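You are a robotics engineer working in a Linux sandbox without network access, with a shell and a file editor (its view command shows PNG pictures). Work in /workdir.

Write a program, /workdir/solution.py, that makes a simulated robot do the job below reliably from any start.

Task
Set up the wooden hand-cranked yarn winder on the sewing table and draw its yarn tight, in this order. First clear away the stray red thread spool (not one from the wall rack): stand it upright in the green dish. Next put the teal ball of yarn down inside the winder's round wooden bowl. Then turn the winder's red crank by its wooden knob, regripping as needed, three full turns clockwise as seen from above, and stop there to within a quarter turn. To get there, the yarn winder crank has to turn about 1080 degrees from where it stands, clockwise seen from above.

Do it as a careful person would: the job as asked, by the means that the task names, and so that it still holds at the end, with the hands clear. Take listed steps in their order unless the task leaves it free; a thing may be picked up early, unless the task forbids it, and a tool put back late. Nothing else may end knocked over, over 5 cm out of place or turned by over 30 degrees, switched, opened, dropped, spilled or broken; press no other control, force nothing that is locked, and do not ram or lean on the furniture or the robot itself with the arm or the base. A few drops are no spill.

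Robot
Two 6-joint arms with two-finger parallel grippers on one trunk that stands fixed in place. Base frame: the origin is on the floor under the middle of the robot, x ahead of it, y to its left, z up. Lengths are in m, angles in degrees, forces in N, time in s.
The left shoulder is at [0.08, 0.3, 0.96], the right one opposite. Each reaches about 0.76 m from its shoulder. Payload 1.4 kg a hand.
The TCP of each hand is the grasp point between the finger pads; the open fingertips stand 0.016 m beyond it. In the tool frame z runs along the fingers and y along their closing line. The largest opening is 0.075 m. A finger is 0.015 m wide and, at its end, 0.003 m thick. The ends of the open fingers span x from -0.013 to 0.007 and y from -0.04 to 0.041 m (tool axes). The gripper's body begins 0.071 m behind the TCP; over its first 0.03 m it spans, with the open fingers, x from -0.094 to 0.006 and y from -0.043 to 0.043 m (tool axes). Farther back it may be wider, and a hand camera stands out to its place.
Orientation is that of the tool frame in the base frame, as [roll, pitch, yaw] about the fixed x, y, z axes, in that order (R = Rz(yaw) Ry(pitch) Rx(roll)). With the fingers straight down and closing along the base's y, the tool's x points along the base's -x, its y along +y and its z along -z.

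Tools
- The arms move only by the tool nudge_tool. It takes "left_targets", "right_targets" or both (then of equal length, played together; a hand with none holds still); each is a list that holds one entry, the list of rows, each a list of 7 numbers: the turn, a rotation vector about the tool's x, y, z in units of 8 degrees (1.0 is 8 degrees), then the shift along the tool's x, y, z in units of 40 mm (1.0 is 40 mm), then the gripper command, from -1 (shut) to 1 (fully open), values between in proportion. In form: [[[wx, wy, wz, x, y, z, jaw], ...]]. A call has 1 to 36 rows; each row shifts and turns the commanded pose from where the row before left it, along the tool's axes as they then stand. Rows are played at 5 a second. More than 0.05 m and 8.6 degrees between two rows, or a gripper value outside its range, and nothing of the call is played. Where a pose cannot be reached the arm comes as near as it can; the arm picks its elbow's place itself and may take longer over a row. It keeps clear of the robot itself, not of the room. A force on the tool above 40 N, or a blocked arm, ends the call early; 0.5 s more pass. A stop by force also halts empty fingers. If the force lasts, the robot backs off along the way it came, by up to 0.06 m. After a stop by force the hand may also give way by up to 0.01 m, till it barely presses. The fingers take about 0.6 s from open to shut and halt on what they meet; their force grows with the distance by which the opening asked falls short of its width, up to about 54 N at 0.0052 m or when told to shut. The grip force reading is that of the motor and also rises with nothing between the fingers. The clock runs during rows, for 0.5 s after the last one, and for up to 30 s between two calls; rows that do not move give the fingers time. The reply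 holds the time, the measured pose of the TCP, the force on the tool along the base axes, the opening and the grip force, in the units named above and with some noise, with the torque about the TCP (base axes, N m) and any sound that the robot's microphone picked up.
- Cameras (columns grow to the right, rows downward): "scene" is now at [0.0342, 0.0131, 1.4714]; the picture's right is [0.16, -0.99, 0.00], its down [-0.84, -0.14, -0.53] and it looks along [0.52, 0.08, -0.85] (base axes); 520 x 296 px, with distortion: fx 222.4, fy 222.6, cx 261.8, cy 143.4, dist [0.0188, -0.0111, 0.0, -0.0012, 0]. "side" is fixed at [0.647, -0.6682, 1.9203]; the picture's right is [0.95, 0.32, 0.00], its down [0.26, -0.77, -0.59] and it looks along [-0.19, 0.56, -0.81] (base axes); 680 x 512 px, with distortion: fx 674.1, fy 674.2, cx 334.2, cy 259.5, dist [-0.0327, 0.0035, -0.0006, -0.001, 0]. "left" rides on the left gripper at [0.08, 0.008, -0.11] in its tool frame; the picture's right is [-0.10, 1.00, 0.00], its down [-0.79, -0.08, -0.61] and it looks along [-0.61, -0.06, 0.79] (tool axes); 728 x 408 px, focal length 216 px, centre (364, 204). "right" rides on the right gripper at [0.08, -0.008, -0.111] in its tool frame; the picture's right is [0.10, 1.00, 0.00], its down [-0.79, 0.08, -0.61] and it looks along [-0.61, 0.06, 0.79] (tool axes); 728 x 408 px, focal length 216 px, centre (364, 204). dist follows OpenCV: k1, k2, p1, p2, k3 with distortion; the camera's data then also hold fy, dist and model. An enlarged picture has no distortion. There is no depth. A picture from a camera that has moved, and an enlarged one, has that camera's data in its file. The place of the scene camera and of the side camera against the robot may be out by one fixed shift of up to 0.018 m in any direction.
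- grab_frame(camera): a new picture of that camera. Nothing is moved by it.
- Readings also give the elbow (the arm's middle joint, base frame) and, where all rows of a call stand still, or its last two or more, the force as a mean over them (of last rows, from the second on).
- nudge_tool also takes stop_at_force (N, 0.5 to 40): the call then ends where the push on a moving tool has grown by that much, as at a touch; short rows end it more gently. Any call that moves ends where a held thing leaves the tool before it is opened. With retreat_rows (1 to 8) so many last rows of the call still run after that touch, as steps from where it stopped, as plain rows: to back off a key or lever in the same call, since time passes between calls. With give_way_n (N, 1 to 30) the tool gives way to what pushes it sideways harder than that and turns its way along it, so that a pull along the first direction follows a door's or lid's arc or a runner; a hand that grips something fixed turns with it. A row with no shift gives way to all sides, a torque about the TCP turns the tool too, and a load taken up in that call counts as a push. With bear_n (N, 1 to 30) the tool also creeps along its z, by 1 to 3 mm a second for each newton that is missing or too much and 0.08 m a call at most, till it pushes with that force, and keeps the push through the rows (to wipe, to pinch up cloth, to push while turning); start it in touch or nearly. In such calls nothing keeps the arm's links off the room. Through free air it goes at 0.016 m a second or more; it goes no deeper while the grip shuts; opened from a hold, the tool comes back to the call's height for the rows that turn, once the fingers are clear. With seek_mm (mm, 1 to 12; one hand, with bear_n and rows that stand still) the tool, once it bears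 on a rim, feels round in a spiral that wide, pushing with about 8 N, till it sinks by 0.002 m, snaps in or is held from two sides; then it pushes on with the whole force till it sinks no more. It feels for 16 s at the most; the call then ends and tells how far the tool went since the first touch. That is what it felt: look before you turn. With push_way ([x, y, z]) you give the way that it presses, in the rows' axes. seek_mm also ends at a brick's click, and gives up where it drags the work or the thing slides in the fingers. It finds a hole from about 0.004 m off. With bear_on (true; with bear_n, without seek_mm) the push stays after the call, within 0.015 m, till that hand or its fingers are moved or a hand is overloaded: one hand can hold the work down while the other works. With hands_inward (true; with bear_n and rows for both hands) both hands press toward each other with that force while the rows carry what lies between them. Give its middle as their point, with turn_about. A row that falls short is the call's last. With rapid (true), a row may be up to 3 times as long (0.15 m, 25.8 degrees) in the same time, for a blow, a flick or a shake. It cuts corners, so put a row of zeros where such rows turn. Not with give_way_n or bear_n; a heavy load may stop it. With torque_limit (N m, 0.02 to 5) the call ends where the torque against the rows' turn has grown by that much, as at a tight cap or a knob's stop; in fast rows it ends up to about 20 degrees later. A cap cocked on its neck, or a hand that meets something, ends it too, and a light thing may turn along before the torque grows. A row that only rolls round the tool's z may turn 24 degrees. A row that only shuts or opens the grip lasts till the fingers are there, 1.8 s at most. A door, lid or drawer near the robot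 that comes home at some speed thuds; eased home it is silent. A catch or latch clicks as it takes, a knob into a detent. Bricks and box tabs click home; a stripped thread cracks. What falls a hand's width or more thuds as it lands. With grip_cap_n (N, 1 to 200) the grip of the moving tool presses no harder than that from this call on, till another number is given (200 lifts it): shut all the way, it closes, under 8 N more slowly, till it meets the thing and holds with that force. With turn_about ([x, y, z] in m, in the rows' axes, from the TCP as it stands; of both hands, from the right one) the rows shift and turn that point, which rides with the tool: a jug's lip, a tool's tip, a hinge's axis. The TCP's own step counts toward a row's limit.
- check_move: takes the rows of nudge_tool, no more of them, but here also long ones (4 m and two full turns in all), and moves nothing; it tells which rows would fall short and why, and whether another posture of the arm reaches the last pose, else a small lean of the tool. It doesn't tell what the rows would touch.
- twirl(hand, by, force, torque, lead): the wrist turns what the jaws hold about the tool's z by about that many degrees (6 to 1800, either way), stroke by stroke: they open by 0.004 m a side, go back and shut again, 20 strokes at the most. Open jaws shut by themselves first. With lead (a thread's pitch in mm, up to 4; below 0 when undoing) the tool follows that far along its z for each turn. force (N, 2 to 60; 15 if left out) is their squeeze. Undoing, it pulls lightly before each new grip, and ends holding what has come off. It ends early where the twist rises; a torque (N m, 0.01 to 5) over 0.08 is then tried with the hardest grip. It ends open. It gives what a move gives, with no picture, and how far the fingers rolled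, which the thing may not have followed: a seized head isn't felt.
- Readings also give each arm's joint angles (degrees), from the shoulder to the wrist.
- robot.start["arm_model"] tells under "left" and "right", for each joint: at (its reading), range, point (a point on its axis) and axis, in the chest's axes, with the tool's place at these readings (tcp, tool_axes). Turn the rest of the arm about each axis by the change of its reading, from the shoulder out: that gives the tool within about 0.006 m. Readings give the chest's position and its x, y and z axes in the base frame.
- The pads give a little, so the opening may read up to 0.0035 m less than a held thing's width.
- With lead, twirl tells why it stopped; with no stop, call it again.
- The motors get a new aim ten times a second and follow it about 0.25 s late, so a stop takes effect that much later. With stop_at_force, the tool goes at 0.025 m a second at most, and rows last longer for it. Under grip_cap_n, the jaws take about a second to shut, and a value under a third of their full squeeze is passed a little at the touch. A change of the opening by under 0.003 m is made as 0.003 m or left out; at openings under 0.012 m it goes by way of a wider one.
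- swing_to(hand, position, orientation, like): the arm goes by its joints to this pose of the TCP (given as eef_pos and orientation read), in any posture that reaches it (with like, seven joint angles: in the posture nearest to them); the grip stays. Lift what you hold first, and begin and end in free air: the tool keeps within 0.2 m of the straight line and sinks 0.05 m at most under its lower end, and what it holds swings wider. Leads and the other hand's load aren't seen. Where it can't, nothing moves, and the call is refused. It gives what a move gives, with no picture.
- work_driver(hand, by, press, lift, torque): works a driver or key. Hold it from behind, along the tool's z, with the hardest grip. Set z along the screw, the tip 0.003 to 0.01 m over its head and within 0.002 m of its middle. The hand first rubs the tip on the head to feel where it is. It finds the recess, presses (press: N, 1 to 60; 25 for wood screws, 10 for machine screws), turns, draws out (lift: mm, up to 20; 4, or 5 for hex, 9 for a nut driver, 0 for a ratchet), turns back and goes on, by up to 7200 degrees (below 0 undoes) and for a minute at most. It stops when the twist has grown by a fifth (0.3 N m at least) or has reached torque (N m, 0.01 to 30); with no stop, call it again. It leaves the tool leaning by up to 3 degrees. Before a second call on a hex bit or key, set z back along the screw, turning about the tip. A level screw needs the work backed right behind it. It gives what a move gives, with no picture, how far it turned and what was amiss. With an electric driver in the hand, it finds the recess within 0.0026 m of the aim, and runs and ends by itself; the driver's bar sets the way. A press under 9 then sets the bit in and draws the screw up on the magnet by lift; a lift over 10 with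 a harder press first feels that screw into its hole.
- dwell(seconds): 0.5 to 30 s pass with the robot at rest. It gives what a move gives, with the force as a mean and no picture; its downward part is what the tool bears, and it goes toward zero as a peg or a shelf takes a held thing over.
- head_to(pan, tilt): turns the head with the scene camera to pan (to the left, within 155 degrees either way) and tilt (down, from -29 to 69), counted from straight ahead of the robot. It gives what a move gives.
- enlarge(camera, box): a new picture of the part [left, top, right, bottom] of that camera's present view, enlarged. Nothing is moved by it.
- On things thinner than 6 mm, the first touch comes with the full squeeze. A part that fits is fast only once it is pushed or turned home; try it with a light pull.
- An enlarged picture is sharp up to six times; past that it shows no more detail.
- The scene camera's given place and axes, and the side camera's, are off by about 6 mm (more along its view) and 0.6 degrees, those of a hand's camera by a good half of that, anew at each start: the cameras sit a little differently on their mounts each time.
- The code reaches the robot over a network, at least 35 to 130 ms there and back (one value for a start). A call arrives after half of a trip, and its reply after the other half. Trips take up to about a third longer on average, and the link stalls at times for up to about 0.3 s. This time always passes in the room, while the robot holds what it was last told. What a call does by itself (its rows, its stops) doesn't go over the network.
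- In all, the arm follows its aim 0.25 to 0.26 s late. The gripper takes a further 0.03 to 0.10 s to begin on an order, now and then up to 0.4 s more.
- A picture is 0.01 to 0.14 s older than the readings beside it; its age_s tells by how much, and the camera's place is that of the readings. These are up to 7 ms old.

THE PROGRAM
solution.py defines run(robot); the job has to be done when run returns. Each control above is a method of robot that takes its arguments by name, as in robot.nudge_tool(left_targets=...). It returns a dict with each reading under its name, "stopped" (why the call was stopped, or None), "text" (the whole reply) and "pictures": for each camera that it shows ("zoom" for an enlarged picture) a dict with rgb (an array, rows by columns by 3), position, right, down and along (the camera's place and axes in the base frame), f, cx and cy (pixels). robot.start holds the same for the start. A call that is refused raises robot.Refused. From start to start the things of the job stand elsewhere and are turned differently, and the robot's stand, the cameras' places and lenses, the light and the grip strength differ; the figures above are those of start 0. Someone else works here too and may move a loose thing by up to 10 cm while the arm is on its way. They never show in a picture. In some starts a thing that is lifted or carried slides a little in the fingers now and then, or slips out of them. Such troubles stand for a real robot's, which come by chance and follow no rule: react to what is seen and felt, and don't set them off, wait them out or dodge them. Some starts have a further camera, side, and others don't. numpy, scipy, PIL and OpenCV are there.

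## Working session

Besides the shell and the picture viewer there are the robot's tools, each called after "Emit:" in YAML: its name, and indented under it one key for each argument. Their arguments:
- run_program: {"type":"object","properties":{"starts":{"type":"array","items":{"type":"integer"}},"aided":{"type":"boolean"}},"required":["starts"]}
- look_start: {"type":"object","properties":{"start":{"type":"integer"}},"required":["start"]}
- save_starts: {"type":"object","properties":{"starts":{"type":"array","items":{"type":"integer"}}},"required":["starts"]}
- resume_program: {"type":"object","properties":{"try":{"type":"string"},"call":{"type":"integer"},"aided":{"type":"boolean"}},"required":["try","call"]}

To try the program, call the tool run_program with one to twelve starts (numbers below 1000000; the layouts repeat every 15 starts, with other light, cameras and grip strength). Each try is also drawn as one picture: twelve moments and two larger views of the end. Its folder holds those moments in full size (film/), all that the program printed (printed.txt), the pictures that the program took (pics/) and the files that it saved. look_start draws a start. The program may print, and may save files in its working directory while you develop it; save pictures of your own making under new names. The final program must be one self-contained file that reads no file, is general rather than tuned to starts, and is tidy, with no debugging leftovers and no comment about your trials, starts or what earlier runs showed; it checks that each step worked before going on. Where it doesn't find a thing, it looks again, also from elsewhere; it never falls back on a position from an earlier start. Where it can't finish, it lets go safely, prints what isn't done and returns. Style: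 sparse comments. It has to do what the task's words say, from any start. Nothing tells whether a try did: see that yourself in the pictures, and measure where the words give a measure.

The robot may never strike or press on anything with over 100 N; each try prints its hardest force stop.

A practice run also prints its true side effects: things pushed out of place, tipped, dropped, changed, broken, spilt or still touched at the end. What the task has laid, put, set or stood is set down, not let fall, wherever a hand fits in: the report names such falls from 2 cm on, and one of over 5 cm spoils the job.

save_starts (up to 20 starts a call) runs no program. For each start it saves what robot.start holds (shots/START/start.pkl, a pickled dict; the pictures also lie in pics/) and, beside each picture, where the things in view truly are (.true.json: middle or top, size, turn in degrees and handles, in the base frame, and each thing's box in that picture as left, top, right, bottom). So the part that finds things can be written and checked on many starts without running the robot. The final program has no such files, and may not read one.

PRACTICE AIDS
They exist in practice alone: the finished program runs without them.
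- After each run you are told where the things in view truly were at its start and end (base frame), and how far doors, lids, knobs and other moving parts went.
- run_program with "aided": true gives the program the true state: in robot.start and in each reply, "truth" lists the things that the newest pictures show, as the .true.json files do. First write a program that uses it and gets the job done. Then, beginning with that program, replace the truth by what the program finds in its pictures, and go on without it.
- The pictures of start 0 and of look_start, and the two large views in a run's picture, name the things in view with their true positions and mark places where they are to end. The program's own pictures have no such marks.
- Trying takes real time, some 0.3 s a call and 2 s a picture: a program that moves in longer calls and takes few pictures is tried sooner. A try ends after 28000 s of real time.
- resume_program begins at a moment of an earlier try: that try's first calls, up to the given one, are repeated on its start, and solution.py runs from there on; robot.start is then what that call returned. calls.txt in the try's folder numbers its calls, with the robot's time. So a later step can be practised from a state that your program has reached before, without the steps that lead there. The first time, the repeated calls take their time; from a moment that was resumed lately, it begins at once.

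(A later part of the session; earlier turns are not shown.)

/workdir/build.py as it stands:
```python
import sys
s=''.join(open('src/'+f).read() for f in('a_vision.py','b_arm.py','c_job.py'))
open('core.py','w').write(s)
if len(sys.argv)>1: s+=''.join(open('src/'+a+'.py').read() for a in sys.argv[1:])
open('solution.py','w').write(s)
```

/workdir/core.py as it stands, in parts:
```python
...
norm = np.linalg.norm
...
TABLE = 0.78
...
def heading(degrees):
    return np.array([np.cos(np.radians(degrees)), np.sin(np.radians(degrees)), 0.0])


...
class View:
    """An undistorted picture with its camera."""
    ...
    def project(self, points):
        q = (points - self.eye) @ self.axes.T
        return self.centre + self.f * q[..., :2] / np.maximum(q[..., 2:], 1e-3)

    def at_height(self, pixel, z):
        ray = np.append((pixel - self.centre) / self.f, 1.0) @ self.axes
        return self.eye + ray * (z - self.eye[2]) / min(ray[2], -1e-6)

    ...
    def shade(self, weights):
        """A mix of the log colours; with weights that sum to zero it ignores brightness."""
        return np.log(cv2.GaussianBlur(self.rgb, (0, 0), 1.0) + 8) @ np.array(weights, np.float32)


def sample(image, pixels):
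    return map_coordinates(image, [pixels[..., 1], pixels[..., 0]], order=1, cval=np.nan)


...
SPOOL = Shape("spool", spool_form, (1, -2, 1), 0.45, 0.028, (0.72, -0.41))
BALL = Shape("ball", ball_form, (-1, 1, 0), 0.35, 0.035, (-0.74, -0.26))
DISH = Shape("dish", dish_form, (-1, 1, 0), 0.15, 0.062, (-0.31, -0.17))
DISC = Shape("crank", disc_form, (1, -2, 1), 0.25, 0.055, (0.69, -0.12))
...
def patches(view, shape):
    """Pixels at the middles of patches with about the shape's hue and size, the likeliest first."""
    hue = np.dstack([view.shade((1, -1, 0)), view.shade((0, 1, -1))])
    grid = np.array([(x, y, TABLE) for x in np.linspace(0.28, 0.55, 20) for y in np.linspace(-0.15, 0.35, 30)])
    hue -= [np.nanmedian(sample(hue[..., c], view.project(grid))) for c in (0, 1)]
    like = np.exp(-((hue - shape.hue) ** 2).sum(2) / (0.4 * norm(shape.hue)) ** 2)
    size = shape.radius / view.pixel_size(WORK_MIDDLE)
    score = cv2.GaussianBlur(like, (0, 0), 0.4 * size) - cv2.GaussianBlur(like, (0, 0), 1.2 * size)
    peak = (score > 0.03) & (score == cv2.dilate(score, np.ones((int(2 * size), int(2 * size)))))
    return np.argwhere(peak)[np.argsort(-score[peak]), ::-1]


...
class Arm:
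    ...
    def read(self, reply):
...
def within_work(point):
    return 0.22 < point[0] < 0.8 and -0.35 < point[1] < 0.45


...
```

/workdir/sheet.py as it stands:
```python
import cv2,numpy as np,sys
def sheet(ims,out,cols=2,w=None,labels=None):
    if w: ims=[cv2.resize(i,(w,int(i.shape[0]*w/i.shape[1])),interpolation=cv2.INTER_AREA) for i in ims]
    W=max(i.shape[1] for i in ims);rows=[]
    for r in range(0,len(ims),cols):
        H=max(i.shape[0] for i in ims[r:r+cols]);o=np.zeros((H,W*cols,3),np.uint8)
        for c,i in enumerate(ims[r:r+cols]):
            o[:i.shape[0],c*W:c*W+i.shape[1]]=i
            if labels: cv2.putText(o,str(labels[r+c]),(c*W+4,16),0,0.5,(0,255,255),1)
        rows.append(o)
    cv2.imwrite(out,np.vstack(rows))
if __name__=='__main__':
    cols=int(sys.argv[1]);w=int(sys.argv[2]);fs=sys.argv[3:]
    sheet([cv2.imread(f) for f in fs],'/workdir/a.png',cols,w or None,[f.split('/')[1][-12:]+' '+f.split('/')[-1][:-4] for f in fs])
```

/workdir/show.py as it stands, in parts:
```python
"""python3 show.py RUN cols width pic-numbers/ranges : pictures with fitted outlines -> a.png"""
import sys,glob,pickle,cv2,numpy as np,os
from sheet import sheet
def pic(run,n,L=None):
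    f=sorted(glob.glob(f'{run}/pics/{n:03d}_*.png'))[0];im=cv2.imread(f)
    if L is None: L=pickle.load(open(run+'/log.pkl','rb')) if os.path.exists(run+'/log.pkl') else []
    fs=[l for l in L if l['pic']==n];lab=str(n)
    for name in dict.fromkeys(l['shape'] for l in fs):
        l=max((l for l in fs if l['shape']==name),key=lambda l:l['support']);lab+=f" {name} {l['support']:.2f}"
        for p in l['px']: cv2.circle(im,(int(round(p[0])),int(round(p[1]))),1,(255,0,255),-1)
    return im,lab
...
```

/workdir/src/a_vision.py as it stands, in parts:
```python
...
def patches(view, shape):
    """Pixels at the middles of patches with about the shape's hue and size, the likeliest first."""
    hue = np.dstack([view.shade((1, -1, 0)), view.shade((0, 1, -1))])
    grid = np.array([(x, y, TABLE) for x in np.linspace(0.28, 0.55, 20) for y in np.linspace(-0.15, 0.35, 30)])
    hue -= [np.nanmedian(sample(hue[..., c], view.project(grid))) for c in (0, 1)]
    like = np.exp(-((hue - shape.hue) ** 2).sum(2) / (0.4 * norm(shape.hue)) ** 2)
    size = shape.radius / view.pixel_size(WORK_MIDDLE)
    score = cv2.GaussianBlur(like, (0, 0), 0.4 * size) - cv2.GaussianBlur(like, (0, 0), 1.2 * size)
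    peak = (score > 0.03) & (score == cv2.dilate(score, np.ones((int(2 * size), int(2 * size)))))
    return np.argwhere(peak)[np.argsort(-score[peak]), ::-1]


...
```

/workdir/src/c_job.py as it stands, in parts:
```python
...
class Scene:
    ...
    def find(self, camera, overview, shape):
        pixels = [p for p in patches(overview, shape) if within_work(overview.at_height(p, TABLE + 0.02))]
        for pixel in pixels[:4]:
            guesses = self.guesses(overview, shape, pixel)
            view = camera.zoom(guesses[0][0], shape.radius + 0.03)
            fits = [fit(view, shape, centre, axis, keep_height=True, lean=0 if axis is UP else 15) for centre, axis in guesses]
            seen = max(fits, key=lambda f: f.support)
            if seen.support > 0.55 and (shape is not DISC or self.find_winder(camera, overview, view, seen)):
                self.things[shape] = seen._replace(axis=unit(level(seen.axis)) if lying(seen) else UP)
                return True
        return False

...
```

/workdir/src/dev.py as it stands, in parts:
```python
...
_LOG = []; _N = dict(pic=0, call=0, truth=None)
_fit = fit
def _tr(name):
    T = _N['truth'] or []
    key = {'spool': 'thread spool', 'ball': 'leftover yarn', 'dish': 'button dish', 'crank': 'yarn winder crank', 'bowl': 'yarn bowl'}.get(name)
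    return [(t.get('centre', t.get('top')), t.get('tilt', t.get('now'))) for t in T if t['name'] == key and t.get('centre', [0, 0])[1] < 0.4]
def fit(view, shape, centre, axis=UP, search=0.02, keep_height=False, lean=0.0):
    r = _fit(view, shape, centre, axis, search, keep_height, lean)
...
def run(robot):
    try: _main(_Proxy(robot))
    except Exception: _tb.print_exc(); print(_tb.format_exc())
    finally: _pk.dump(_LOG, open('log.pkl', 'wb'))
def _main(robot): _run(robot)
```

```bash
cd /workdir && python3 - <<'E'
s=open('show.py').read()
s=s.replace("f=sorted(glob.glob(f'{run}/pics/{n:03d}_*.png'))[0];im=cv2.imread(f)","f=path(run,n);im=cv2.imread(f)")
s=s.replace("def pic(run","""def path(run,n): return sorted((f for f in glob.glob(f'{run}/pics/*.png') if '/000_' not in f),key=lambda f:int(f.split('/')[-1].split('_')[0]))[n-1]
def load(run,n):
    import json
    f=path(run,n);d=json.load(open(f[:-3]+'json'));d['rgb']=cv2.imread(f)[:,:,::-1].copy();return d
def pic(run""")
open('show.py','w').write(s)
s=open('src/dev.py').read()
s=s.replace("_fit = fit\n","""_fit = fit
_OUT = []; _print = print
def print(*a):
    _OUT.append(' '.join(str(x) for x in a))
    if _OUT[-1].startswith(('Trouble', 'Done', 'Not done', 'Traceback')): _print(_N['call'], _OUT[-1][-600:])
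""")
s=s.replace("except Exception: _tb.print_exc(); print","except Exception: print")
s=s.replace("finally: _pk.dump(_LOG, open('log.pkl', 'wb'))","finally: _pk.dump(_LOG, open('log.pkl', 'wb')); open('out.txt', 'w').write('\\n'.join(_OUT) + '\\n')")
open('src/dev.py','w').write(s)
s=open('src/a_vision.py').read()
s=s.replace('''    score = cv2.GaussianBlur(like, (0, 0), 0.4 * size) - cv2.GaussianBlur(like, (0, 0), 1.2 * size)
''','''    like = cv2.GaussianBlur(like, (0, 0), 0.35 * size)
    around = [np.roll(like, (1.5 * size * heading(a)[:2]).astype(int), (0, 1)) for a in range(0, 360, 30)]
    score = like - np.sort(around, axis=0)[-3]
''')
open('src/a_vision.py','w').write(s)
E
python3 build.py; python3 show.py 3 520 005_start1 2 005_start4 2 005_start7 2 005_start12 2 005_start14 2 005_start23 2
cat > t_patch.py <<'E'
from core import *
import show,t_plan
np.set_printoptions(precision=2,suppress=True,linewidth=200)
for i in(1,4,7,12,14,23):
    v=View(show.load(f'runs/005_start{i}',2));T=t_plan.mk(i%15).scene.things
    hue=np.dstack([v.shade((1,-1,0)),v.shade((0,1,-1))])
    grid = np.array([(x, y, TABLE) for x in np.linspace(0.28, 0.55, 20) for y in np.linspace(-0.15, 0.35, 30)])
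    t=np.array([np.nanmedian(sample(hue[..., c], v.project(grid))) for c in (0, 1)]);hue-=t
    print(i,t,end=' ')
    for sh in(DISC,DISH,BALL,SPOOL):
        px=[p for p in patches(v,sh) if within_work(v.at_height(p,.8))]
        k=[k for k,p in enumerate(px) if np.linalg.norm(v.at_height(p,T[sh].centre[2])-T[sh].centre)<.05]
        print(sh.name,k,len(px),hue[px[k[0]][1],px[k[0]][0]] if k else '',end=' | ')
    print()
for i in range(20):
    j=t_plan.mk(i);T=j.scene.things;v=View(j.robot.start['pictures']['scene']);o=[]
    for sh in(DISC,DISH,BALL,SPOOL):
        ps=[v.at_height(p,T[sh].centre[2]) for p in patches(v,sh)];ps=[p for p in ps if within_work(p)]
        o.append([k for k,p in enumerate(ps) if np.linalg.norm(p-T[sh].centre)<.05])
    print(o,end=' ')
E
python3 t_patch.py
```

```text
1 [0.12 0.29] crank [0] 4 [ 0.72 -0.14] | dish [0] 5 [-0.33 -0.17] | ball [0] 2 [-0.71 -0.28] | spool [0, 3] 14 [ 0.74 -0.37] | 
4 [0.19 0.27] crank [0] 3 [ 0.71 -0.12] | dish [0] 6 [-0.29 -0.18] | ball [0] 3 [-0.72 -0.26] | spool [0, 3] 14 [ 0.72 -0.31] | 
7 [0.2  0.34] crank [0] 3 [ 0.71 -0.13] | dish [0] 4 [-0.3  -0.18] | ball [0] 2 [-0.73 -0.27] | spool [0] 11 [ 0.7  -0.33] | 
12 [0.16 0.24] crank [0] 6 [ 0.74 -0.12] | dish [0] 6 [-0.3  -0.17] | ball [0] 3 [-0.78 -0.27] | spool [0] 21 [ 0.73 -0.33] | 
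14 [0.22 0.35] crank [0] 5 [ 0.7  -0.13] | dish [0] 4 [-0.33 -0.18] | ball [0] 3 [-0.74 -0.28] | spool [0] 14 [ 0.76 -0.35] | 
23 [0.18 0.29] crank [0] 3 [ 0.72 -0.14] | dish [0] 5 [-0.32 -0.18] | ball [0] 4 [-0.7  -0.28] | spool [0] 13 [ 0.74 -0.36] | 
[[0], [0], [0], [4]] [[0], [0], [0], [2, 8]] [[0], [0], [0], [8]] [[0], [0], [0], [4]] [[0], [0], [0], [4, 8]] [[0], [0], [0], [7]] [[0], [0], [0], [3]] [[0], [0], [0], [10]] [[0], [0], [0], [8]] [[0], [0], [0], [9]] [[0], [0], [0], [6]] [[0], [0], [0], [2]] [[0], [0], [0], [10]] [[0], [0], [0], [3]] [[0], [0], [0], [7]] [[0], [0], [0], [7]] [[0], [0], [0], [11]] [[0], [0], [0], [3, 11]] [[0], [0], [0], [6]] [[0], [0], [0], [9]] 
```

View /workdir/a.png

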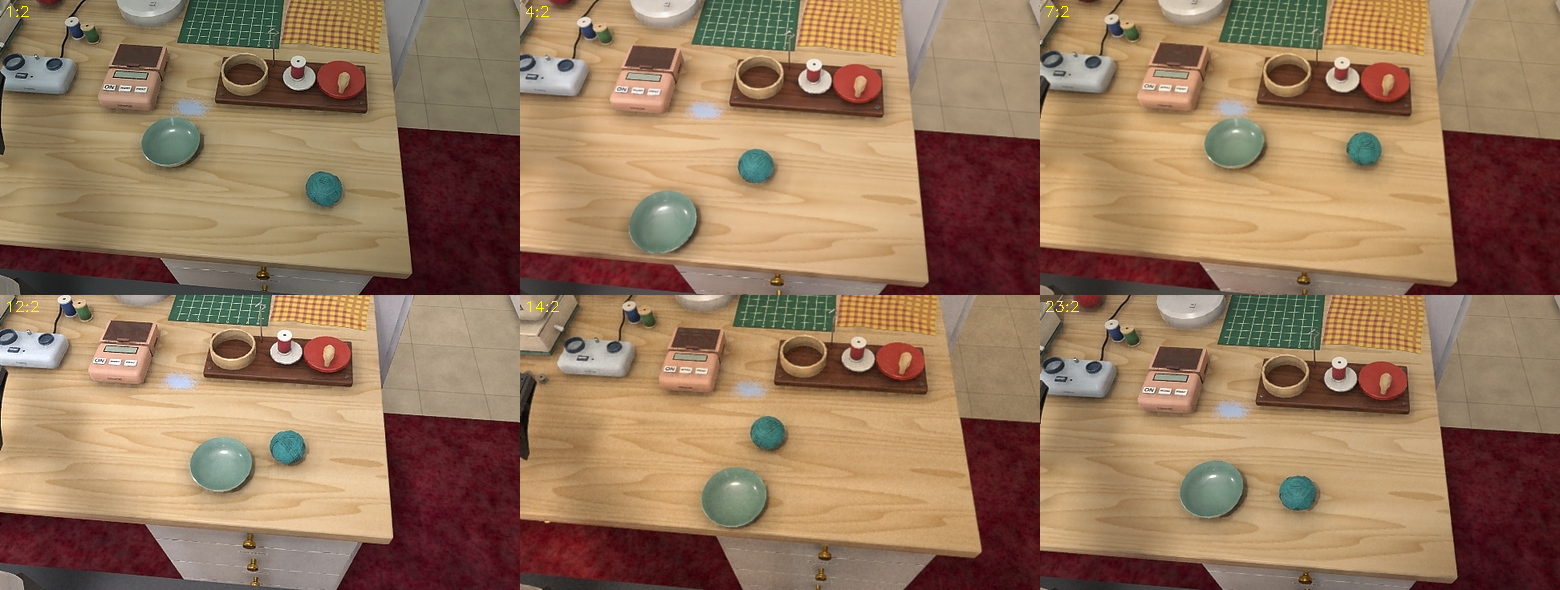

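```bash
cd /workdir && python3 - <<'E'
s=open('src/a_vision.py').read()
s=s.replace('''    like = np.exp(-((hue - shape.hue) ** 2).sum(2) / (0.4 * norm(shape.hue)) ** 2)
''','''    hue /= np.maximum(norm(hue, axis=2, keepdims=True) / norm(shape.hue), 1)
    like = np.exp(-((hue - shape.hue) ** 2).sum(2) / (0.4 * norm(shape.hue)) ** 2)
''')
open('src/a_vision.py','w').write(s)
s=open('src/c_job.py').read()
s=s.replace("seen.support > 0.55 and","seen.support > 0.62 and")
open('src/c_job.py','w').write(s)
E
python3 build.py dev; python3 t_patch.py
```

```text
1 [0.12 0.29] crank [0] 2 [ 0.71 -0.14] | dish [0] 4 [-0.33 -0.17] | ball [0] 2 [-0.71 -0.28] | spool [0, 1] 3 [ 0.74 -0.37] | 
4 [0.19 0.27] crank [0] 2 [ 0.71 -0.12] | dish [0] 5 [-0.29 -0.18] | ball [0] 3 [-0.72 -0.26] | spool [0, 1] 3 [ 0.72 -0.31] | 
7 [0.2  0.34] crank [0] 2 [ 0.71 -0.13] | dish [0] 4 [-0.3  -0.18] | ball [0] 2 [-0.73 -0.27] | spool [0] 3 [ 0.7  -0.33] | 
12 [0.16 0.24] crank [0] 5 [ 0.72 -0.12] | dish [0] 5 [-0.3  -0.17] | ball [0] 3 [-0.78 -0.27] | spool [0] 3 [ 0.73 -0.33] | 
14 [0.22 0.35] crank [0] 4 [ 0.7  -0.13] | dish [0] 4 [-0.33 -0.18] | ball [0] 3 [-0.74 -0.28] | spool [0] 3 [ 0.76 -0.35] | 
23 [0.18 0.29] crank [0] 2 [ 0.72 -0.14] | dish [0] 5 [-0.33 -0.17] | ball [0] 4 [-0.7  -0.28] | spool [0] 3 [ 0.74 -0.36] | 
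[[0], [0], [0], [2]] [[0], [0], [0], [0, 2]] [[0], [0], [0], [2]] [[0], [0], [0], [1]] [[0], [0], [0], [0, 4]] [[0], [0], [0], [3]] [[0], [0], [0], [1]] [[0], [0], [0], [4]] [[0], [0], [0], [2]] [[0], [0], [0], [2]] [[0], [0], [0], [3]] [[0], [0], [0], [1]] [[0], [0], [0], [2]] [[0], [0], [0], [1]] [[0], [0], [0], [2]] [[0], [0], [0], [4]] [[0], [0], [0], [3]] [[0], [0], [0], [0, 3]] [[0], [0], [0], [4]] [[0], [0], [0], [2]] 
```

Emit:
run_program:
  starts: [1,12]
  aided: true

```text
start 1: the program ran to its end; ended at 275 s after 197 calls; force stops 0; side effects: none; picture: runs/006_start1/film.png
truly, at the start (base frame, m): thread spool middle [0.63, -0.01, 0.839], turned 90.0 degrees; button dish middle [0.446, 0.231, 0.795], turned -81.0 degrees; leftover yarn middle [0.365, -0.073, 0.809], turned 18.0 degrees; yarn bowl top [0.63, 0.105, 0.798], turned -90.0 degrees; yarn winder crank middle [0.625, -0.105, 0.82], turned to 90.0 degrees (shut 0.0, open 360.0); label maker print key middle [0.558, 0.316, 0.822], slid to -0.0 (shut 0.0, open 0.002); label maker word key middle [0.558, 0.35, 0.822], slid to -0.0 (shut 0.0, open 0.002); label maker power key middle [0.558, 0.384, 0.822], slid to -0.0 (shut 0.0, open 0.002); label maker middle [0.61, 0.35, 0.8], turned -90.0 degrees; tape cover middle [0.653, 0.35, 0.822], turned to -0.0 degrees (shut 0.0, open 100.0); winder spindle middle [0.612, 0.525, 0.823], turned to 0.0 degrees (shut 0.0, open 360.0); bobbin winder start key middle [0.575, 0.584, 0.822], slid to -0.0 (shut 0.0, open 0.002); bobbin winder middle [0.6, 0.57, 0.806], turned -90.0 degrees; notions drawer middle [0.442, 0.03, 0.633], slid to 0.0 (shut 0.0, open 0.368); yarn winder platter middle [0.63, -0.015, 0.813],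 turned to 270.0 degrees (shut 0.0, open 360.0); thread spool middle [0.737, 0.492, 0.803], turned -64.0 degrees
truly, at the end (base frame, m): thread spool middle [0.445, 0.229, 0.807], turned 84.0 degrees; button dish middle [0.446, 0.231, 0.795], turned -81.0 degrees; leftover yarn middle [0.622, 0.102, 0.827], turned 53.0 degrees; yarn bowl top [0.63, 0.105, 0.798], turned -90.0 degrees; yarn winder crank middle [0.625, -0.105, 0.82], turned to 1169.8 degrees (shut 0.0, open 360.0); label maker power key middle [0.558, 0.384, 0.822], slid to -0.0 (shut 0.0, open 0.002); label maker word key middle [0.558, 0.35, 0.822], slid to -0.0 (shut 0.0, open 0.002); bobbin winder start key middle [0.575, 0.584, 0.822], slid to -0.0 (shut 0.0, open 0.002); label maker print key middle [0.558, 0.316, 0.822], slid to -0.0 (shut 0.0, open 0.002); winder spindle middle [0.612, 0.525, 0.823], turned to 0.0 degrees (shut 0.0, open 360.0); bobbin winder middle [0.6, 0.57, 0.806], turned -90.0 degrees; empty bobbin middle [0.54, 0.68, 0.786], turned 90.0 degrees; label maker middle [0.61, 0.35, 0.8], turned -90.0 degrees; empty bobbin middle [0.546, 0.715, 0.786], turned 90.0 degrees; tape cover middle [0.653, 0.35, 0.822], turned to -0.0 degrees (shut 0.0, open 100.0); empty bobbin middle [0.552, 0.75, 0.786], turned 90.0 degrees
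truly, parts that move: yarn winder crank turns from 0 (shut) to 360 (open) degrees: 90 at the start, 90 to 1169.8 on the way, 1169.8 at the end; label maker print key slides from 0 (shut) to 2 (open) mm: -0 at the start, -0 to -0 on the way, -0 at the end; label maker word key slides from 0 (shut) to 2 (open) mm: -0 at the start, -0 to -0 on the way, -0 at the end; label maker power key slides from 0 (shut) to 2 (open) mm: -0 at the start, -0 to -0 on the way, -0 at the end; tape cover turns from 0 (shut) to 100 (open) degrees: -0 at the start, -0 to -0 on the way, -0 at the end; winder spindle turns from 0 (shut) to 360 (open) degrees: 0 at the start, 0 to 0 on the way, 0 at the end; bobbin winder start key slides from 0 (shut) to 2 (open) mm: -0 at the start, -0 to -0 on the way, -0 at the end; notions drawer slides from 0 (shut) to 368 (open) mm: 0 at the start, 0 to 0 on the way, 0 at the end
197 Done.

start 12: the program ran to its end; ended at 349 s after 247 calls; force stops 0; side effects: none; picture: runs/006_start12/film.png
truly, at the start (base frame, m): thread spool middle [0.68, 0.04, 0.839], turned 90.0 degrees; button dish middle [0.388, 0.137, 0.795], turned -95.0 degrees; leftover yarn middle [0.433, 0.016, 0.809], turned 173.0 degrees; yarn bowl top [0.68, 0.155, 0.798], turned -90.0 degrees; yarn winder crank middle [0.675, -0.055, 0.82], turned to 90.0 degrees (shut 0.0, open 360.0); label maker print key middle [0.608, 0.366, 0.822], slid to -0.0 (shut 0.0, open 0.002); label maker word key middle [0.608, 0.4, 0.822], slid to -0.0 (shut 0.0, open 0.002); label maker power key middle [0.608, 0.434, 0.822], slid to -0.0 (shut 0.0, open 0.002); label maker middle [0.66, 0.4, 0.8], turned -90.0 degrees; tape cover middle [0.703, 0.4, 0.822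], turned to -0.0 degrees (shut 0.0, open 100.0); notions drawer middle [0.492, 0.08, 0.633], slid to 0.0 (shut 0.0, open 0.368); winder spindle middle [0.662, 0.575, 0.823], turned to 0.0 degrees (shut 0.0, open 360.0); yarn winder platter middle [0.68, 0.035, 0.813], turned to 270.0 degrees (shut 0.0, open 360.0); bobbin winder start key middle [0.625, 0.634, 0.822], slid to -0.0 (shut 0.0, open 0.002); bobbin winder middle [0.65, 0.62, 0.806], turned -90.0 degrees
truly, at the end (base frame, m): thread spool middle [0.395, 0.138, 0.807], turned 55.0 degrees; button dish middle [0.388, 0.137, 0.795], turned -95.0 degrees; leftover yarn middle [0.681, 0.161, 0.827], turned -174.0 degrees; yarn bowl top [0.68, 0.155, 0.798], turned -90.0 degrees; yarn winder crank middle [0.675, -0.055, 0.82], turned to 1168.4 degrees (shut 0.0, open 360.0); label maker power key middle [0.608, 0.434, 0.822], slid to -0.0 (shut 0.0, open 0.002); label maker word key middle [0.608, 0.4, 0.822], slid to -0.0 (shut 0.0, open 0.002); label maker print key middle [0.608, 0.366, 0.822], slid to -0.0 (shut 0.0, open 0.002); bobbin winder start key middle [0.625, 0.634, 0.822], slid to -0.0 (shut 0.0, open 0.002); winder spindle middle [0.662, 0.575, 0.823], turned to 0.0 degrees (shut 0.0, open 360.0); label maker middle [0.66, 0.4, 0.8], turned -90.0 degrees; bobbin winder middle [0.65, 0.62, 0.806], turned -90.0 degrees; empty bobbin middle [0.59, 0.73, 0.786], turned 90.0 degrees; tape cover middle [0.703, 0.4, 0.822], turned to -0.0 degrees (shut 0.0, open 100.0); empty bobbin middle [0.596, 0.765, 0.786], turned 90.0 degrees
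truly, parts that move: yarn winder crank turns from 0 (shut) to 360 (open) degrees: 90 at the start, 90 to 1168.4 on the way, 1168.4 at the end; label maker print key slides from 0 (shut) to 2 (open) mm: -0 at the start, -0 to -0 on the way, -0 at the end; label maker word key slides from 0 (shut) to 2 (open) mm: -0 at the start, -0 to -0 on the way, -0 at the end; label maker power key slides from 0 (shut) to 2 (open) mm: -0 at the start, -0 to -0 on the way, -0 at the end; tape cover turns from 0 (shut) to 100 (open) degrees: -0 at the start, -0 to -0 on the way, -0 at the end; notions drawer slides from 0 (shut) to 368 (open) mm: 0 at the start, 0 to 0 on the way, 0 at the end; winder spindle turns from 0 (shut) to 360 (open) degrees: 0 at the start, 0 to 0 on the way, 0 at the end; yarn winder platter turns from 0 (shut) to 360 (open) degrees: 270 at the start, 270 to 3505.2 on the way, 3505.2 at the end
100 Trouble: the knob is out of reach
247 Done.
```

```bash
cd /workdir; cut -c1-175 runs/006_start1/out.txt | sed -n 1,135p
```

```text
1 t=3.1 l n=12 at=[0.3123 0.4822 0.9575] off=[ 2.2  2.  -2.2] az=0 ti=10 rot=0.4 gap=0.0749 F=[1.4, 0.5, -0.4] 
2 t=6.0 r n=12 at=[ 0.3127 -0.4788  0.956 ] off=[ 2.6  1.  -3.7] az=0 ti=10 rot=0.6 gap=0.0749 F=[0.1, 1.0, -0.9] 
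  fit#3 crank s=1.00 c=[ 0.6385 -0.0881  0.82  ] d=[  6.7 -20.3  -0. ] ax=[ 0. -0.  1.] [([0.625, -0.105, 0.82], 90.0)]
  fit#4 bowl s=0.87 c=[0.6375 0.1203 0.798 ] d=[-1.  -1.5 -0. ] ax=[ 0. -0.  1.] [([0.63, 0.105, 0.798], None)]
  crank 180
  fit#5 dish s=1.00 c=[0.4544 0.2426 0.784 ] d=[-1.6 -3.5 -0. ] ax=[0. 0. 1.] [([0.446, 0.231, 0.795], 0)]
  fit#6 ball s=0.78 c=[ 0.3764 -0.0578  0.8085] d=[ 1.8 -1.  -0. ] ax=[ 0. -0.  1.] [([0.365, -0.073, 0.809], 0)]
  fit#7 spool s=0.91 c=[0.6381 0.0059 0.839 ] d=[10.5 -1.9 -0. ] ax=[-0.  0.  1.] [([0.63, -0.01, 0.839], 0)]
  fit#7 spool s=0.55 c=[ 0.6354 -0.0027  0.8315] d=[  0.8 -10.4  -0. ] ax=[ 0.37  0.77 -0.51] [([0.63, -0.01, 0.839], 0)]
PLAN left Pose(point=array([0.6381, 0.0059, 0.844 ]), azimuth=np.float64(3.022204926367227), tilt=55)
11 t=14.5 l n=25 at=[0.5475 0.001  0.9094] off=[-0.6 -0.1  2.3] az=3 ti=55 rot=0.4 gap=0.0749 F=[1.2, -0.3, 0.1] 
  fit#8 fingers s=0.65 c=[0.5531 0.0008 0.9074] d=[ 5.6 -0.2 -2. ] ax=[0. 0. 1.] 
  fit#9 spool s=0.96 c=[ 0.6257 -0.0138  0.8509] d=[-12.4 -19.6  11.9] ax=[-0.04 -0.04  1.  ] [([0.63, -0.01, 0.839], 0)]
14 t=16.2 l n=4 at=[ 0.581  -0.0165  0.89  ] off=[-0.3 -0.5  4.8] az=3 ti=55 rot=0.9 gap=0.0749 F=[-7.8, 5.6, -1.2] 
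15 t=16.9 l n=1 at=[ 0.5805 -0.0162  0.8887] off=[-0.4 -0.5  6. ] az=3 ti=55 rot=0.8 gap=0.0749 F=[-1.6, 0.5, 0.6] 
  fit#10 spool s=0.95 c=[ 0.626  -0.0117  0.8515] d=[0.3 2.  0.5] ax=[-0.11 -0.04  0.99] [([0.63, -0.01, 0.839], 0)]
17 t=18.2 l n=3 at=[ 0.599  -0.0123  0.8736] off=[-2.9  0.2  5.9] az=3 ti=55 rot=0.5 gap=0.0749 F=[-7.8, 6.4, -0.2] 
18 t=18.9 l n=1 at=[ 0.6036 -0.0137  0.8738] off=[-0.7 -0.5  6.1] az=3 ti=55 rot=0.8 gap=0.0749 F=[-9.9, 7.0, 0.1] 
  fit#11 spool s=0.96 c=[ 0.6261 -0.0118  0.8502] d=[ 0.1 -0.  -1.2] ax=[-0.13 -0.04  0.99] [([0.63, -0.01, 0.839], 0)]
20 t=20.2 l n=3 at=[ 0.6277 -0.0124  0.8568] off=[ 0.9 -1.1  7.6] az=3 ti=55 rot=1.0 gap=0.0749 F=[-9.3, 6.3, 0.2] 
  fit#12 spool s=0.92 c=[ 0.6264 -0.012   0.8495] d=[ 0.4 -0.3 -0.7] ax=[-0.17 -0.04  0.99] [([0.63, -0.01, 0.839], 0)]
22 t=21.0 l n=1 at=[ 0.6275 -0.0126  0.8561] off=[ 2.  -1.7  9.2] az=3 ti=55 rot=1.0 gap=0.0749 F=[-3.4, 1.7, 1.1] 
23 t=24.6 l n=4 at=[ 0.6272 -0.0127  0.8552] off=[ 1.7 -1.8  8.3] az=3 ti=55 rot=0.9 gap=0.0312 F=[0.0, -0.7, 0.4] 
24 t=25.9 l n=4 at=[ 0.6272 -0.0127  0.8552] off=[ 1.7 -1.8  8.3] az=3 ti=55 rot=0.9 gap=0.0312 F=[0.6, -1.2, 0.6] 
25 t=27.3 l n=4 at=[ 0.6226 -0.0093  0.8759] off=[ -2.9   1.6 -16. ] az=3 ti=55 rot=1.3 gap=0.0312 F=[-1.0, 0.6, -2.2] 
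  fit#13 spool s=0.96 c=[ 0.6214 -0.0087  0.8712] d=[ 0.1 -0.1  1.9] ax=[-0.15 -0.04  0.99] [([0.625, -0.006, 0.859], 2)]
27 t=31.3 l n=16 at=[0.4319 0.2452 0.8776] off=[-2.7 -0.3  0.6] az=-8 ti=45 rot=0.6 gap=0.0312 F=[6.0, -2.7, -2.0] 
  fit#14 dish s=0.97 c=[0.451  0.2355 0.7879] d=[-3.4 -7.2  3.9] ax=[-0.04 -0.05  1.  ] [([0.446, 0.231, 0.795], 0)]
  fit#15 spool s=0.96 c=[0.4298 0.2461 0.8721] d=[-0.3  0.1 -1.1] ax=[ 0.02 -0.03  1.  ] [([0.43, 0.245, 0.864], 11)]
30 t=33.1 l n=3 at=[0.4466 0.2326 0.8508] off=[-6.1  2.  -0.8] az=-8 ti=45 rot=0.4 gap=0.0307 F=[-3.2, 0.3, 0.6] 
31 t=33.9 l n=1 at=[0.4525 0.2291 0.853 ] off=[-3.7  0.9 -0.1] az=-8 ti=45 rot=0.4 gap=0.0307 F=[-4.8, 2.5, -1.1] 
32 t=34.6 l n=1 at=[0.4525 0.2293 0.8531] off=[-1.2 -0.   0.8] az=-8 ti=45 rot=0.3 gap=0.0307 F=[-0.3, 0.4, -0.1] 
33 t=35.8 l n=3 at=[0.4516 0.2293 0.8284] off=[ 0.3 -1.   3.9] az=-8 ti=45 rot=0.4 gap=0.0307 F=[0.9, 0.3, 4.3] 
34 t=36.5 l n=1 at=[0.4504 0.2304 0.8242] off=[ 0.7 -0.8  2.9] az=-8 ti=45 rot=0.2 gap=0.0307 F=[0.4, -0.1, 2.4] 
35 t=37.3 l n=1 at=[0.4501 0.2307 0.8213] off=[ 0.4 -0.5  4. ] az=-8 ti=45 rot=0.3 gap=0.0307 F=[-2.0, 0.5, 3.1] 
36 t=38.1 l n=1 at=[0.4535 0.2295 0.8208] off=[ 3.8 -1.7  7.5] az=-8 ti=45 rot=1.3 gap=0.0307 F=[-0.4, 0.3, 5.7] 
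37 t=39.6 l n=4 at=[0.4528 0.2299 0.8187] off=[ 3.1 -1.3  5.4] az=-8 ti=45 rot=1.0 gap=0.0547 F=[-0.3, -0.3, 2.4] 
38 t=41.6 l n=7 at=[0.3968 0.2391 0.8711] off=[ 3.1 -0.3  1.2] az=-8 ti=45 rot=0.6 gap=0.0547 F=[3.8, 0.1, -1.1] 
39 t=43.1 l n=5 at=[0.3536 0.2451 0.9113] off=[ 1.9 -0.4 -1. ] az=-8 ti=45 rot=0.6 gap=0.0547 F=[3.4, 1.2, -0.5] 
40 t=46.5 l n=13 at=[0.3098 0.4789 0.9607] off=[-0.3 -1.3  1. ] az=0 ti=10 rot=0.5 gap=0.0746 F=[-3.1, -2.7, -1.5] 
  fit#17 crank s=1.00 c=[ 0.6385 -0.088   0.82  ] d=[  6.3 -15.9  -0. ] ax=[ 0. -0.  1.] [([0.625, -0.105, 0.82], 90.0)]
  fit#18 bowl s=0.87 c=[0.6375 0.1203 0.798 ] d=[-0.9 -1.7 -0. ] ax=[ 0. -0.  1.] [([0.63, 0.105, 0.798], None)]
  crank 180
  fit#19 dish s=0.17 c=[ 0.398  -0.0672  0.784 ] d=[19.1 -9.6  0. ] ax=[0. 0. 1.] [([0.446, 0.231, 0.795], 0)]
  fit#20 dish s=0.98 c=[0.4543 0.2426 0.784 ] d=[-10.4  14.7  -0. ] ax=[0. 0. 1.] [([0.446, 0.231, 0.795], 0)]
  fit#21 ball s=0.80 c=[ 0.3764 -0.0578  0.8085] d=[ 1.8 -0.9 -0. ] ax=[ 0. -0.  1.] [([0.365, -0.073, 0.809], 0)]
  fit#22 spool s=0.25 c=[ 0.6177 -0.0501  0.843 ] d=[2.4 2.7 0. ] ax=[-0.  0.  1.] [([0.445, 0.229, 0.807], 0)]
  fit#23 spool s=0.27 c=[ 0.6019 -0.114   0.843 ] d=[-8.3  6.5  0. ] ax=[-0. -0.  1.] [([0.445, 0.229, 0.807], 0)]
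  fit#23 spool s=0.57 c=[ 0.614  -0.1116  0.8355] d=[-3.  10.5 -0. ] ax=[-0.17  0.93  0.33] [([0.445, 0.229, 0.807], 0)]
  fit#24 spool s=0.95 c=[0.4546 0.2431 0.807 ] d=[ 9.5  4.9 -0. ] ax=[-0. -0.  1.] [([0.445, 0.229, 0.807], 0)]
PLAN left Pose(point=array([ 0.3764, -0.0578,  0.8135]), azimuth=np.float64(-48.52760306137942), tilt=45)
50 t=54.0 l n=23 at=[ 0.3237 -0.0021  0.8969] off=[-1.2 -2.6  5.6] az=-49 ti=45 rot=0.5 gap=0.0746 F=[0.6, 0.1, 1.9] 
  fit#25 ball s=1.00 c=[ 0.3693 -0.0817  0.8173] d=[ -7.1 -23.9   8.8] ax=[0. 0. 1.] [([0.365, -0.073, 0.809], 0)]
52 t=55.9 l n=6 at=[ 0.3431 -0.0473  0.8557] off=[-1.6  2.6  0.2] az=-49 ti=45 rot=0.5 gap=0.0746 F=[-3.6, 5.3, 0.9] 
53 t=56.7 l n=1 at=[ 0.3453 -0.055   0.8627] off=[0.2 0.2 1.7] az=-49 ti=45 rot=0.6 gap=0.0746 F=[-1.3, 4.3, -0.1] 
54 t=57.4 l n=1 at=[ 0.3453 -0.0553  0.8633] off=[ 1.9 -2.6  3.8] az=-49 ti=45 rot=0.6 gap=0.0746 F=[1.8, -1.8, 0.9] 
  fit#26 ball s=0.98 c=[ 0.3676 -0.0812  0.8183] d=[-1.6  0.4  1. ] ax=[0. 0. 1.] [([0.365, -0.073, 0.809], 0)]
56 t=58.5 l n=2 at=[ 0.349  -0.0598  0.8398] off=[-2.6  3.  -0.9] az=-49 ti=45 rot=0.6 gap=0.0746 F=[-3.7, 5.4, 1.3] 
57 t=59.2 l n=1 at=[ 0.3554 -0.0682  0.8465] off=[-0.8  0.1  1.1] az=-49 ti=45 rot=0.6 gap=0.0746 F=[-1.8, 3.2, 0.5] 
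58 t=60.0 l n=1 at=[ 0.3556 -0.0672  0.8458] off=[ 1.2 -1.7  2.5] az=-49 ti=45 rot=0.4 gap=0.0746 F=[0.3, -0.5, 0.5] 
  fit#27 ball s=0.94 c=[ 0.3673 -0.0808  0.8179] d=[-0.3  0.5 -0.4] ax=[-0.  0.  1.] [([0.365, -0.073, 0.809], 0)]
60 t=61.2 l n=3 at=[ 0.3626 -0.0762  0.8207] off=[-3.6  2.8  0.3] az=-49 ti=45 rot=0.3 gap=0.0746 F=[-5.0, 6.0, 2.2] 
61 t=62.0 l n=1 at=[ 0.3697 -0.0833  0.8247] off=[-1.2  0.3  2.2] az=-49 ti=45 rot=0.5 gap=0.0746 F=[-3.6, 3.8, 2.5] 
62 t=62.7 l n=1 at=[ 0.3683 -0.0824  0.824 ] off=[-0.3 -1.3  3.3] az=-49 ti=45 rot=0.4 gap=0.0746 F=[2.9, -2.3, -0.6] 
  fit#28 ball s=0.91 c=[ 0.3665 -0.08    0.8177] d=[-0.8  0.8 -0.2] ax=[-0.  0.  1.] [([0.365, -0.073, 0.809], 0)]
64 t=63.6 l n=1 at=[ 0.3658 -0.0796  0.8202] off=[-1.  -1.   0.8] az=-49 ti=45 rot=0.2 gap=0.0746 F=[0.4, 0.3, 0.4] 
65 t=64.3 l n=1 at=[ 0.3661 -0.0793  0.8204] off=[-1.4 -0.3 -1.5] az=-49 ti=45 rot=0.2 gap=0.0746 F=[1.5, -2.0, -0.4] 
66 t=67.3 l n=4 at=[ 0.3661 -0.0791  0.8202] off=[-1.4 -0.1 -1.7] az=-49 ti=45 rot=0.2 gap=0.0499 F=[-0.1, -0.7, -0.2] 
67 t=68.7 l n=4 at=[ 0.3661 -0.0791  0.8202] off=[-1.4 -0.1 -1.7] az=-49 ti=45 rot=0.2 gap=0.048 F=[0.4, -1.2, 0.1] 
68 t=70.0 l n=4 at=[ 0.3612 -0.0749  0.8555] off=[ -6.3   4.1 -11.4] az=-49 ti=45 rot=1.6 gap=0.048 F=[-1.0, 1.1, -2.3] 
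  fit#29 ball s=0.50 c=[ 0.3711 -0.0753  0.8513] d=[ 9.5  0.2 -1.5] ax=[ 0.02 -0.02  1.  ] [([0.361, -0.067, 0.844], 2)]
70 t=74.2 l n=17 at=[0.6137 0.1277 0.9003] off=[-4.7  1.4  3.8] az=-17 ti=45 rot=0.2 gap=0.0466 F=[-6.2, 1.9, -0.7] 
  fit#30 bowl s=0.88 c=[0.6377 0.1052 0.8026] d=[  0.2 -15.1   4.6] ax=[-0.05 -0.04  1.  ] [([0.63, 0.105, 0.798], None)]
  fit#31 ball s=0.45 c=[0.6263 0.1294 0.8921] d=[ 3.8 -3.1 -4.1] ax=[-0.  0.  1.] [([0.612, 0.13, 0.891], 3)]
73 t=75.7 l n=4 at=[0.6183 0.1021 0.8715] off=[-6.8  3.5  0.5] az=-17 ti=45 rot=1.1 gap=0.0466 F=[-6.0, 2.8, -0.3] 
74 t=76.5 l n=1 at=[0.624  0.0991 0.8765] off=[-3.2  2.7  2.1] az=-17 ti=45 rot=0.5 gap=0.0466 F=[-7.5, 2.6, -0.2] 
75 t=77.2 l n=1 at=[0.6229 0.0992 0.8748] off=[-0.7  1.9  2.1] az=-17 ti=45 rot=0.5 gap=0.0466 F=[3.2, -0.2, 0.8] 
76 t=78.4 l n=3 at=[0.618  0.0993 0.8533] off=[-3.1  1.2  7.6] az=-17 ti=45 rot=0.4 gap=0.0466 F=[-3.8, 1.8, 1.8] 
77 t=79.1 l n=1 at=[0.6194 0.0992 0.8453] off=[-4.1  0.4  5. ] az=-17 ti=45 rot=0.5 gap=0.0466 F=[-6.2, 2.5, 0.7] 
78 t=79.9 l n=1 at=[0.62   0.1003 0.8442] off=[-4.5  0.7  1.4] az=-17 ti=45 rot=0.4 gap=0.0466 F=[-11.1, 4.6, -0.6] 
79 t=80.6 l n=1 at=[0.6199 0.1001 0.8414] off=[-4.6  0.5  2.6] az=-17 ti=45 rot=0.6 gap=0.0466 F=[-2.9, 1.0, 0.7] 
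80 t=81.5 l n=1 at=[0.6207 0.0994 0.8398] off=[-3.8 -0.2  5. ] az=-17 ti=45 rot=0.5 gap=0.0466 F=[-5.8, 2.0, 0.8] 
81 t=82.2 l n=1 at=[0.6218 0.1001 0.8372] off=[-2.7  0.5  6.4] az=-17 ti=45 rot=0.4 gap=0.0466 F=[-3.1, 1.7, 1.5] 
82 t=83.0 l n=1 at=[0.6229 0.0997 0.8371] off=[-1.6  0.1 10.3] az=-17 ti=45 rot=0.4 gap=0.0466 F=[-2.7, 0.8, 2.1] 
83 t=84.5 l n=4 at=[0.6253 0.1021 0.8376] off=[ 0.8  2.5 10.8] az=-17 ti=45 rot=0.7 gap=0.0746 F=[-1.5, 1.4, 2.3] 
84 t=86.5 l n=7 at=[0.5732 0.1179 0.8789] off=[ 2.8  1.5 -4.5] az=-17 ti=45 rot=0.3 gap=0.0744 F=[5.5, -1.9, -0.6] 
85 t=91.5 l n=22 at=[0.3116 0.4818 0.9565] off=[ 1.5  1.6 -3.2] az=0 ti=10 rot=0.4 gap=0.0744 F=[3.4, 2.1, 1.3] 
  fit#33 crank s=1.00 c=[ 0.6385 -0.088   0.82  ] d=[  6.4 -15.9  -0. ] ax=[ 0. -0.  1.] [([0.625, -0.105, 0.82], 90.0)]
  fit#34 bowl s=0.31 c=[ 0.4893 -0.2297  0.798 ] d=[-0.7  6.8 -0. ] ax=[ 0. -0.  1.] [([0.63, 0.105, 0.798], None)]
  crank 180
  fit#35 dish s=0.98 c=[0.4545 0.2425 0.784 ] d=[-10.3  14.6  -0. ] ax=[0. 0. 1.] [([0.446, 0.231, 0.795], 0)]
  fit#36 ball s=0.75 c=[0.6275 0.1167 0.8265] d=[ 1.  -3.8 -0. ] ax=[0. 0. 1.] [([0.622, 0.102, 0.827], 0)]
  fit#37 spool s=0.25 c=[ 0.6178 -0.0501  0.843 ] d=[2.6 2.7 0. ] ax=[-0.  0.  1.] [([0.445, 0.229, 0.807], 0)]
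  fit#38 spool s=0.27 c=[ 0.6019 -0.114   0.843 ] d=[-8.3  6.5  0. ] ax=[-0. -0.  1.] [([0.445, 0.229, 0.807], 0)]
  fit#38 spool s=0.58 c=[ 0.6141 -0.1116  0.8355] d=[-2.9 10.5 -0. ] ax=[-0.18  0.93  0.33] [([0.445, 0.229, 0.807], 0)]
  fit#39 spool s=0.93 c=[0.4546 0.243  0.807 ] d=[ 9.5  4.9 -0. ] ax=[-0. -0.  1.] [([0.445, 0.229, 0.807], 0)]
94 t=98.2 r n=22 at=[ 0.5637 -0.1572  0.9106] off=[-3.6 -3.3  4. ] az=63 ti=55 rot=0.8 gap=0.0749 F=[-5.7, 0.0, 0.2] 
  fit#40 fingers s=0.60 c=[ 0.5647 -0.1521  0.9074] d=[ 1.   5.1 -3.2] ax=[ 0. -0.  1.] 
  fit#41 crank s=0.92 c=[ 0.6338 -0.0997  0.8303] d=[ -4.7 -11.7  10.3] ax=[-0.04 -0.01  1.  ] [([0.625, -0.105, 0.82], 90.0)]
  crank 182
97 t=99.6 r n=3 at=[ 0.5796 -0.1323  0.8865] off=[-2.1 -1.3  0.7] az=63 ti=55 rot=0.3 gap=0.0521 F=[-7.4, -0.8, 1.2] 
98 t=100.3 r n=1 at=[ 0.5797 -0.1327  0.8871] off=[-0.4  0.4 -1.9] az=63 ti=55 rot=0.3 gap=0.0521 F=[-0.8, -0.3, -0.1] 
99 t=101.1 r n=1 at=[ 0.5799 -0.1332  0.8876] off=[ 1.5  1.6 -4. ] az=63 ti=55 rot=0.2 gap=0.0521 F=[6.3, 0.3, -0.2] 
  fit#42 crank s=0.95 c=[ 0.6328 -0.1006  0.8312] d=[-1.  -0.9  0.9] ax=[-0.04 -0.01  1.  ] [([0.625, -0.105, 0.82], 90.0)]
  crank 180
101 t=102.5 r n=4 at=[ 0.5882 -0.1037  0.8696] off=[-3.7 -1.1  0.8] az=63 ti=55 rot=0.4 gap=0.0521 F=[-7.3, -2.0, 0.8] 
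102 t=103.3 r n=1 at=[ 0.5938 -0.1015  0.8652] off=[-3.4 -1.5  1.3] az=63 ti=55 rot=0.3 gap=0.0521 F=[-4.0, -1.3, 0.7] 
  fit#43 crank s=0.94 c=[ 0.6306 -0.0984  0.8306] d=[-2.2  2.2 -0.7] ax=[-0.04 -0.02  1.  ] [([0.625, -0.105, 0.82], 90.0)]
  crank 178
104 t=104.3 r n=1 at=[ 0.5939 -0.0958  0.8666] off=[-0.7  0.4  3.9] az=63 ti=55 rot=0.3 gap=0.0521 F=[6.2, 0.6, 0.9] 
105 t=105.1 r n=1 at=[ 0.5922 -0.0971  0.8622] off=[0.2 0.9 2. ] az=63 ti=55 rot=0.2 gap=0.0521 F=[-1.8, 0.4, 0.6] 
106 t=107.5 r n=4 at=[ 0.593  -0.0971  0.8608] off=[1.  0.9 0.6] az=63 ti=55 rot=0.4 gap=0.0216 F=[-1.5, -1.5, 0.2] 
107 t=110.8 r n=14 at=[ 0.6247 -0.0606  0.8627] off=[-0.6  0.5  1.9] az=-17 ti=55 rot=2.3 gap=0.0216 F=[-11.4, -7.3, 0.5] 
108 t=112.4 r n=4 at=[ 0.624  -0.0616  0.8643] off=[-1.3 -0.5  3.5] az=-17 ti=55 rot=0.7 gap=0.0516 F=[-4.2, -4.4, 1.2] 
109 t=116.0 r n=14 at=[ 0.6234 -0.0596  0.8721] off=[0.  1.9 6.1] az=62 ti=60 rot=0.6 gap=0.0516 F=[-11.8, -0.6, 1.0] 
  fit#44 crank s=0.61 c=[ 0.6308 -0.1012  0.8304] d=[ 0.2 -2.8 -0.1] ax=[-0.04 -0.02  1.  ] [([0.629, -0.1, 0.82], 170.2)]
  crank 101
111 t=116.8 r n=1 at=[ 0.6256 -0.0639  0.8711] off=[ 3.3  2.7 11.3] az=62 ti=60 rot=0.9 gap=0.0516 F=[0.2, -0.3, 1.9] 
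112 t=117.6 r n=1 at=[ 0.6197 -0.0661  0.8588] off=[0.6 1.3 4.1] az=62 ti=60 rot=0.3 gap=0.0516 F=[2.6, 0.1, 1.7] 
113 t=120.2 r n=4 at=[ 0.6195 -0.0667  0.8571] off=[0.4 0.7 2.4] az=62 ti=60 rot=0.4 gap=0.0218 F=[-1.8, 0.7, -0.3] 
114 t=123.5 r n=14 at=[ 0.6599 -0.0826  0.8583] off=[-2.9  1.5  1.2] az=-18 ti=60 rot=2.2 gap=0.0218 F=[-12.8, -7.5, 0.6] 
115 t=125.0 r n=4 at=[ 0.6614 -0.0853  0.8604] off=[-1.4 -1.2  3.3] az=-18 ti=60 rot=0.5 gap=0.0518 F=[-6.3, -3.9, 0.0] 
116 t=128.2 r n=13 at=[ 0.664  -0.085   0.8735] off=[0.2 0.8 6.4] az=57 ti=60 rot=0.8 gap=0.0518 F=[-14.1, -2.4, 0.9] 
  fit#45 crank s=0.70 c=[ 0.6311 -0.1009  0.8293] d=[ 0.3  0.3 -1.1] ax=[-0.04 -0.02  1.  ] [([0.635, -0.103, 0.82], 246.4)]
  crank 21
118 t=129.1 r n=1 at=[ 0.6654 -0.0872  0.8669] off=[0.4 1.4 7.4] az=57 ti=60 rot=0.7 gap=0.0518 F=[2.8, 1.1, 2.1] 
119 t=131.7 r n=4 at=[ 0.6651 -0.0867  0.8669] off=[0.1 1.9 7.4] az=57 ti=60 rot=0.8 gap=0.0218 F=[-2.0, -0.5, 1.1] 
120 t=135.0 r n=14 at=[ 0.6507 -0.1303  0.8674] off=[-0.3  1.6  0.5] az=-23 ti=60 rot=2.1 gap=0.0218 F=[-7.8, -4.1, 0.5] 
121 t=136.6 r n=4 at=[ 0.6513 -0.1326  0.8705] off=[ 0.3 -0.7  3.6] az=-23 ti=60 rot=1.1 gap=0.0518 F=[-4.8, -3.1, 0.5] 
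122 t=140.1 r n=14 at=[ 0.65   -0.1327  0.8713] off=[-0.   1.   6.8] az=56 ti=55 rot=1.0 gap=0.0518 F=[-2.0, 0.7, 1.2] 
  fit#46 crank s=0.95 c=[ 0.6325 -0.1017  0.8291] d=[ 1.4 -0.8 -0.2] ax=[-0.04 -0.01  1.  ] [([0.633, -0.109, 0.82], 325.2)]
  crank -50
124 t=140.9 r n=1 at=[ 0.6548 -0.1314  0.8622] off=[-0.8  0.7  4.3] az=56 ti=55 rot=0.9 gap=0.0518 F=[-10.7, -0.6, -0.3] 
125 t=143.3 r n=4 at=[ 0.6543 -0.1305  0.8629] off=[-1.3  1.6  5. ] az=56 ti=55 rot=0.5 gap=0.0214 F=[-8.6, -1.0, 0.3] 
126 t=146.7 r n=14 at=[ 0.6066 -0.1274  0.8638] off=[-1.3  0.7  0.9] az=-24 ti=55 rot=2.0 gap=0.0214 F=[-10.8, -6.0, 1.4] 
```

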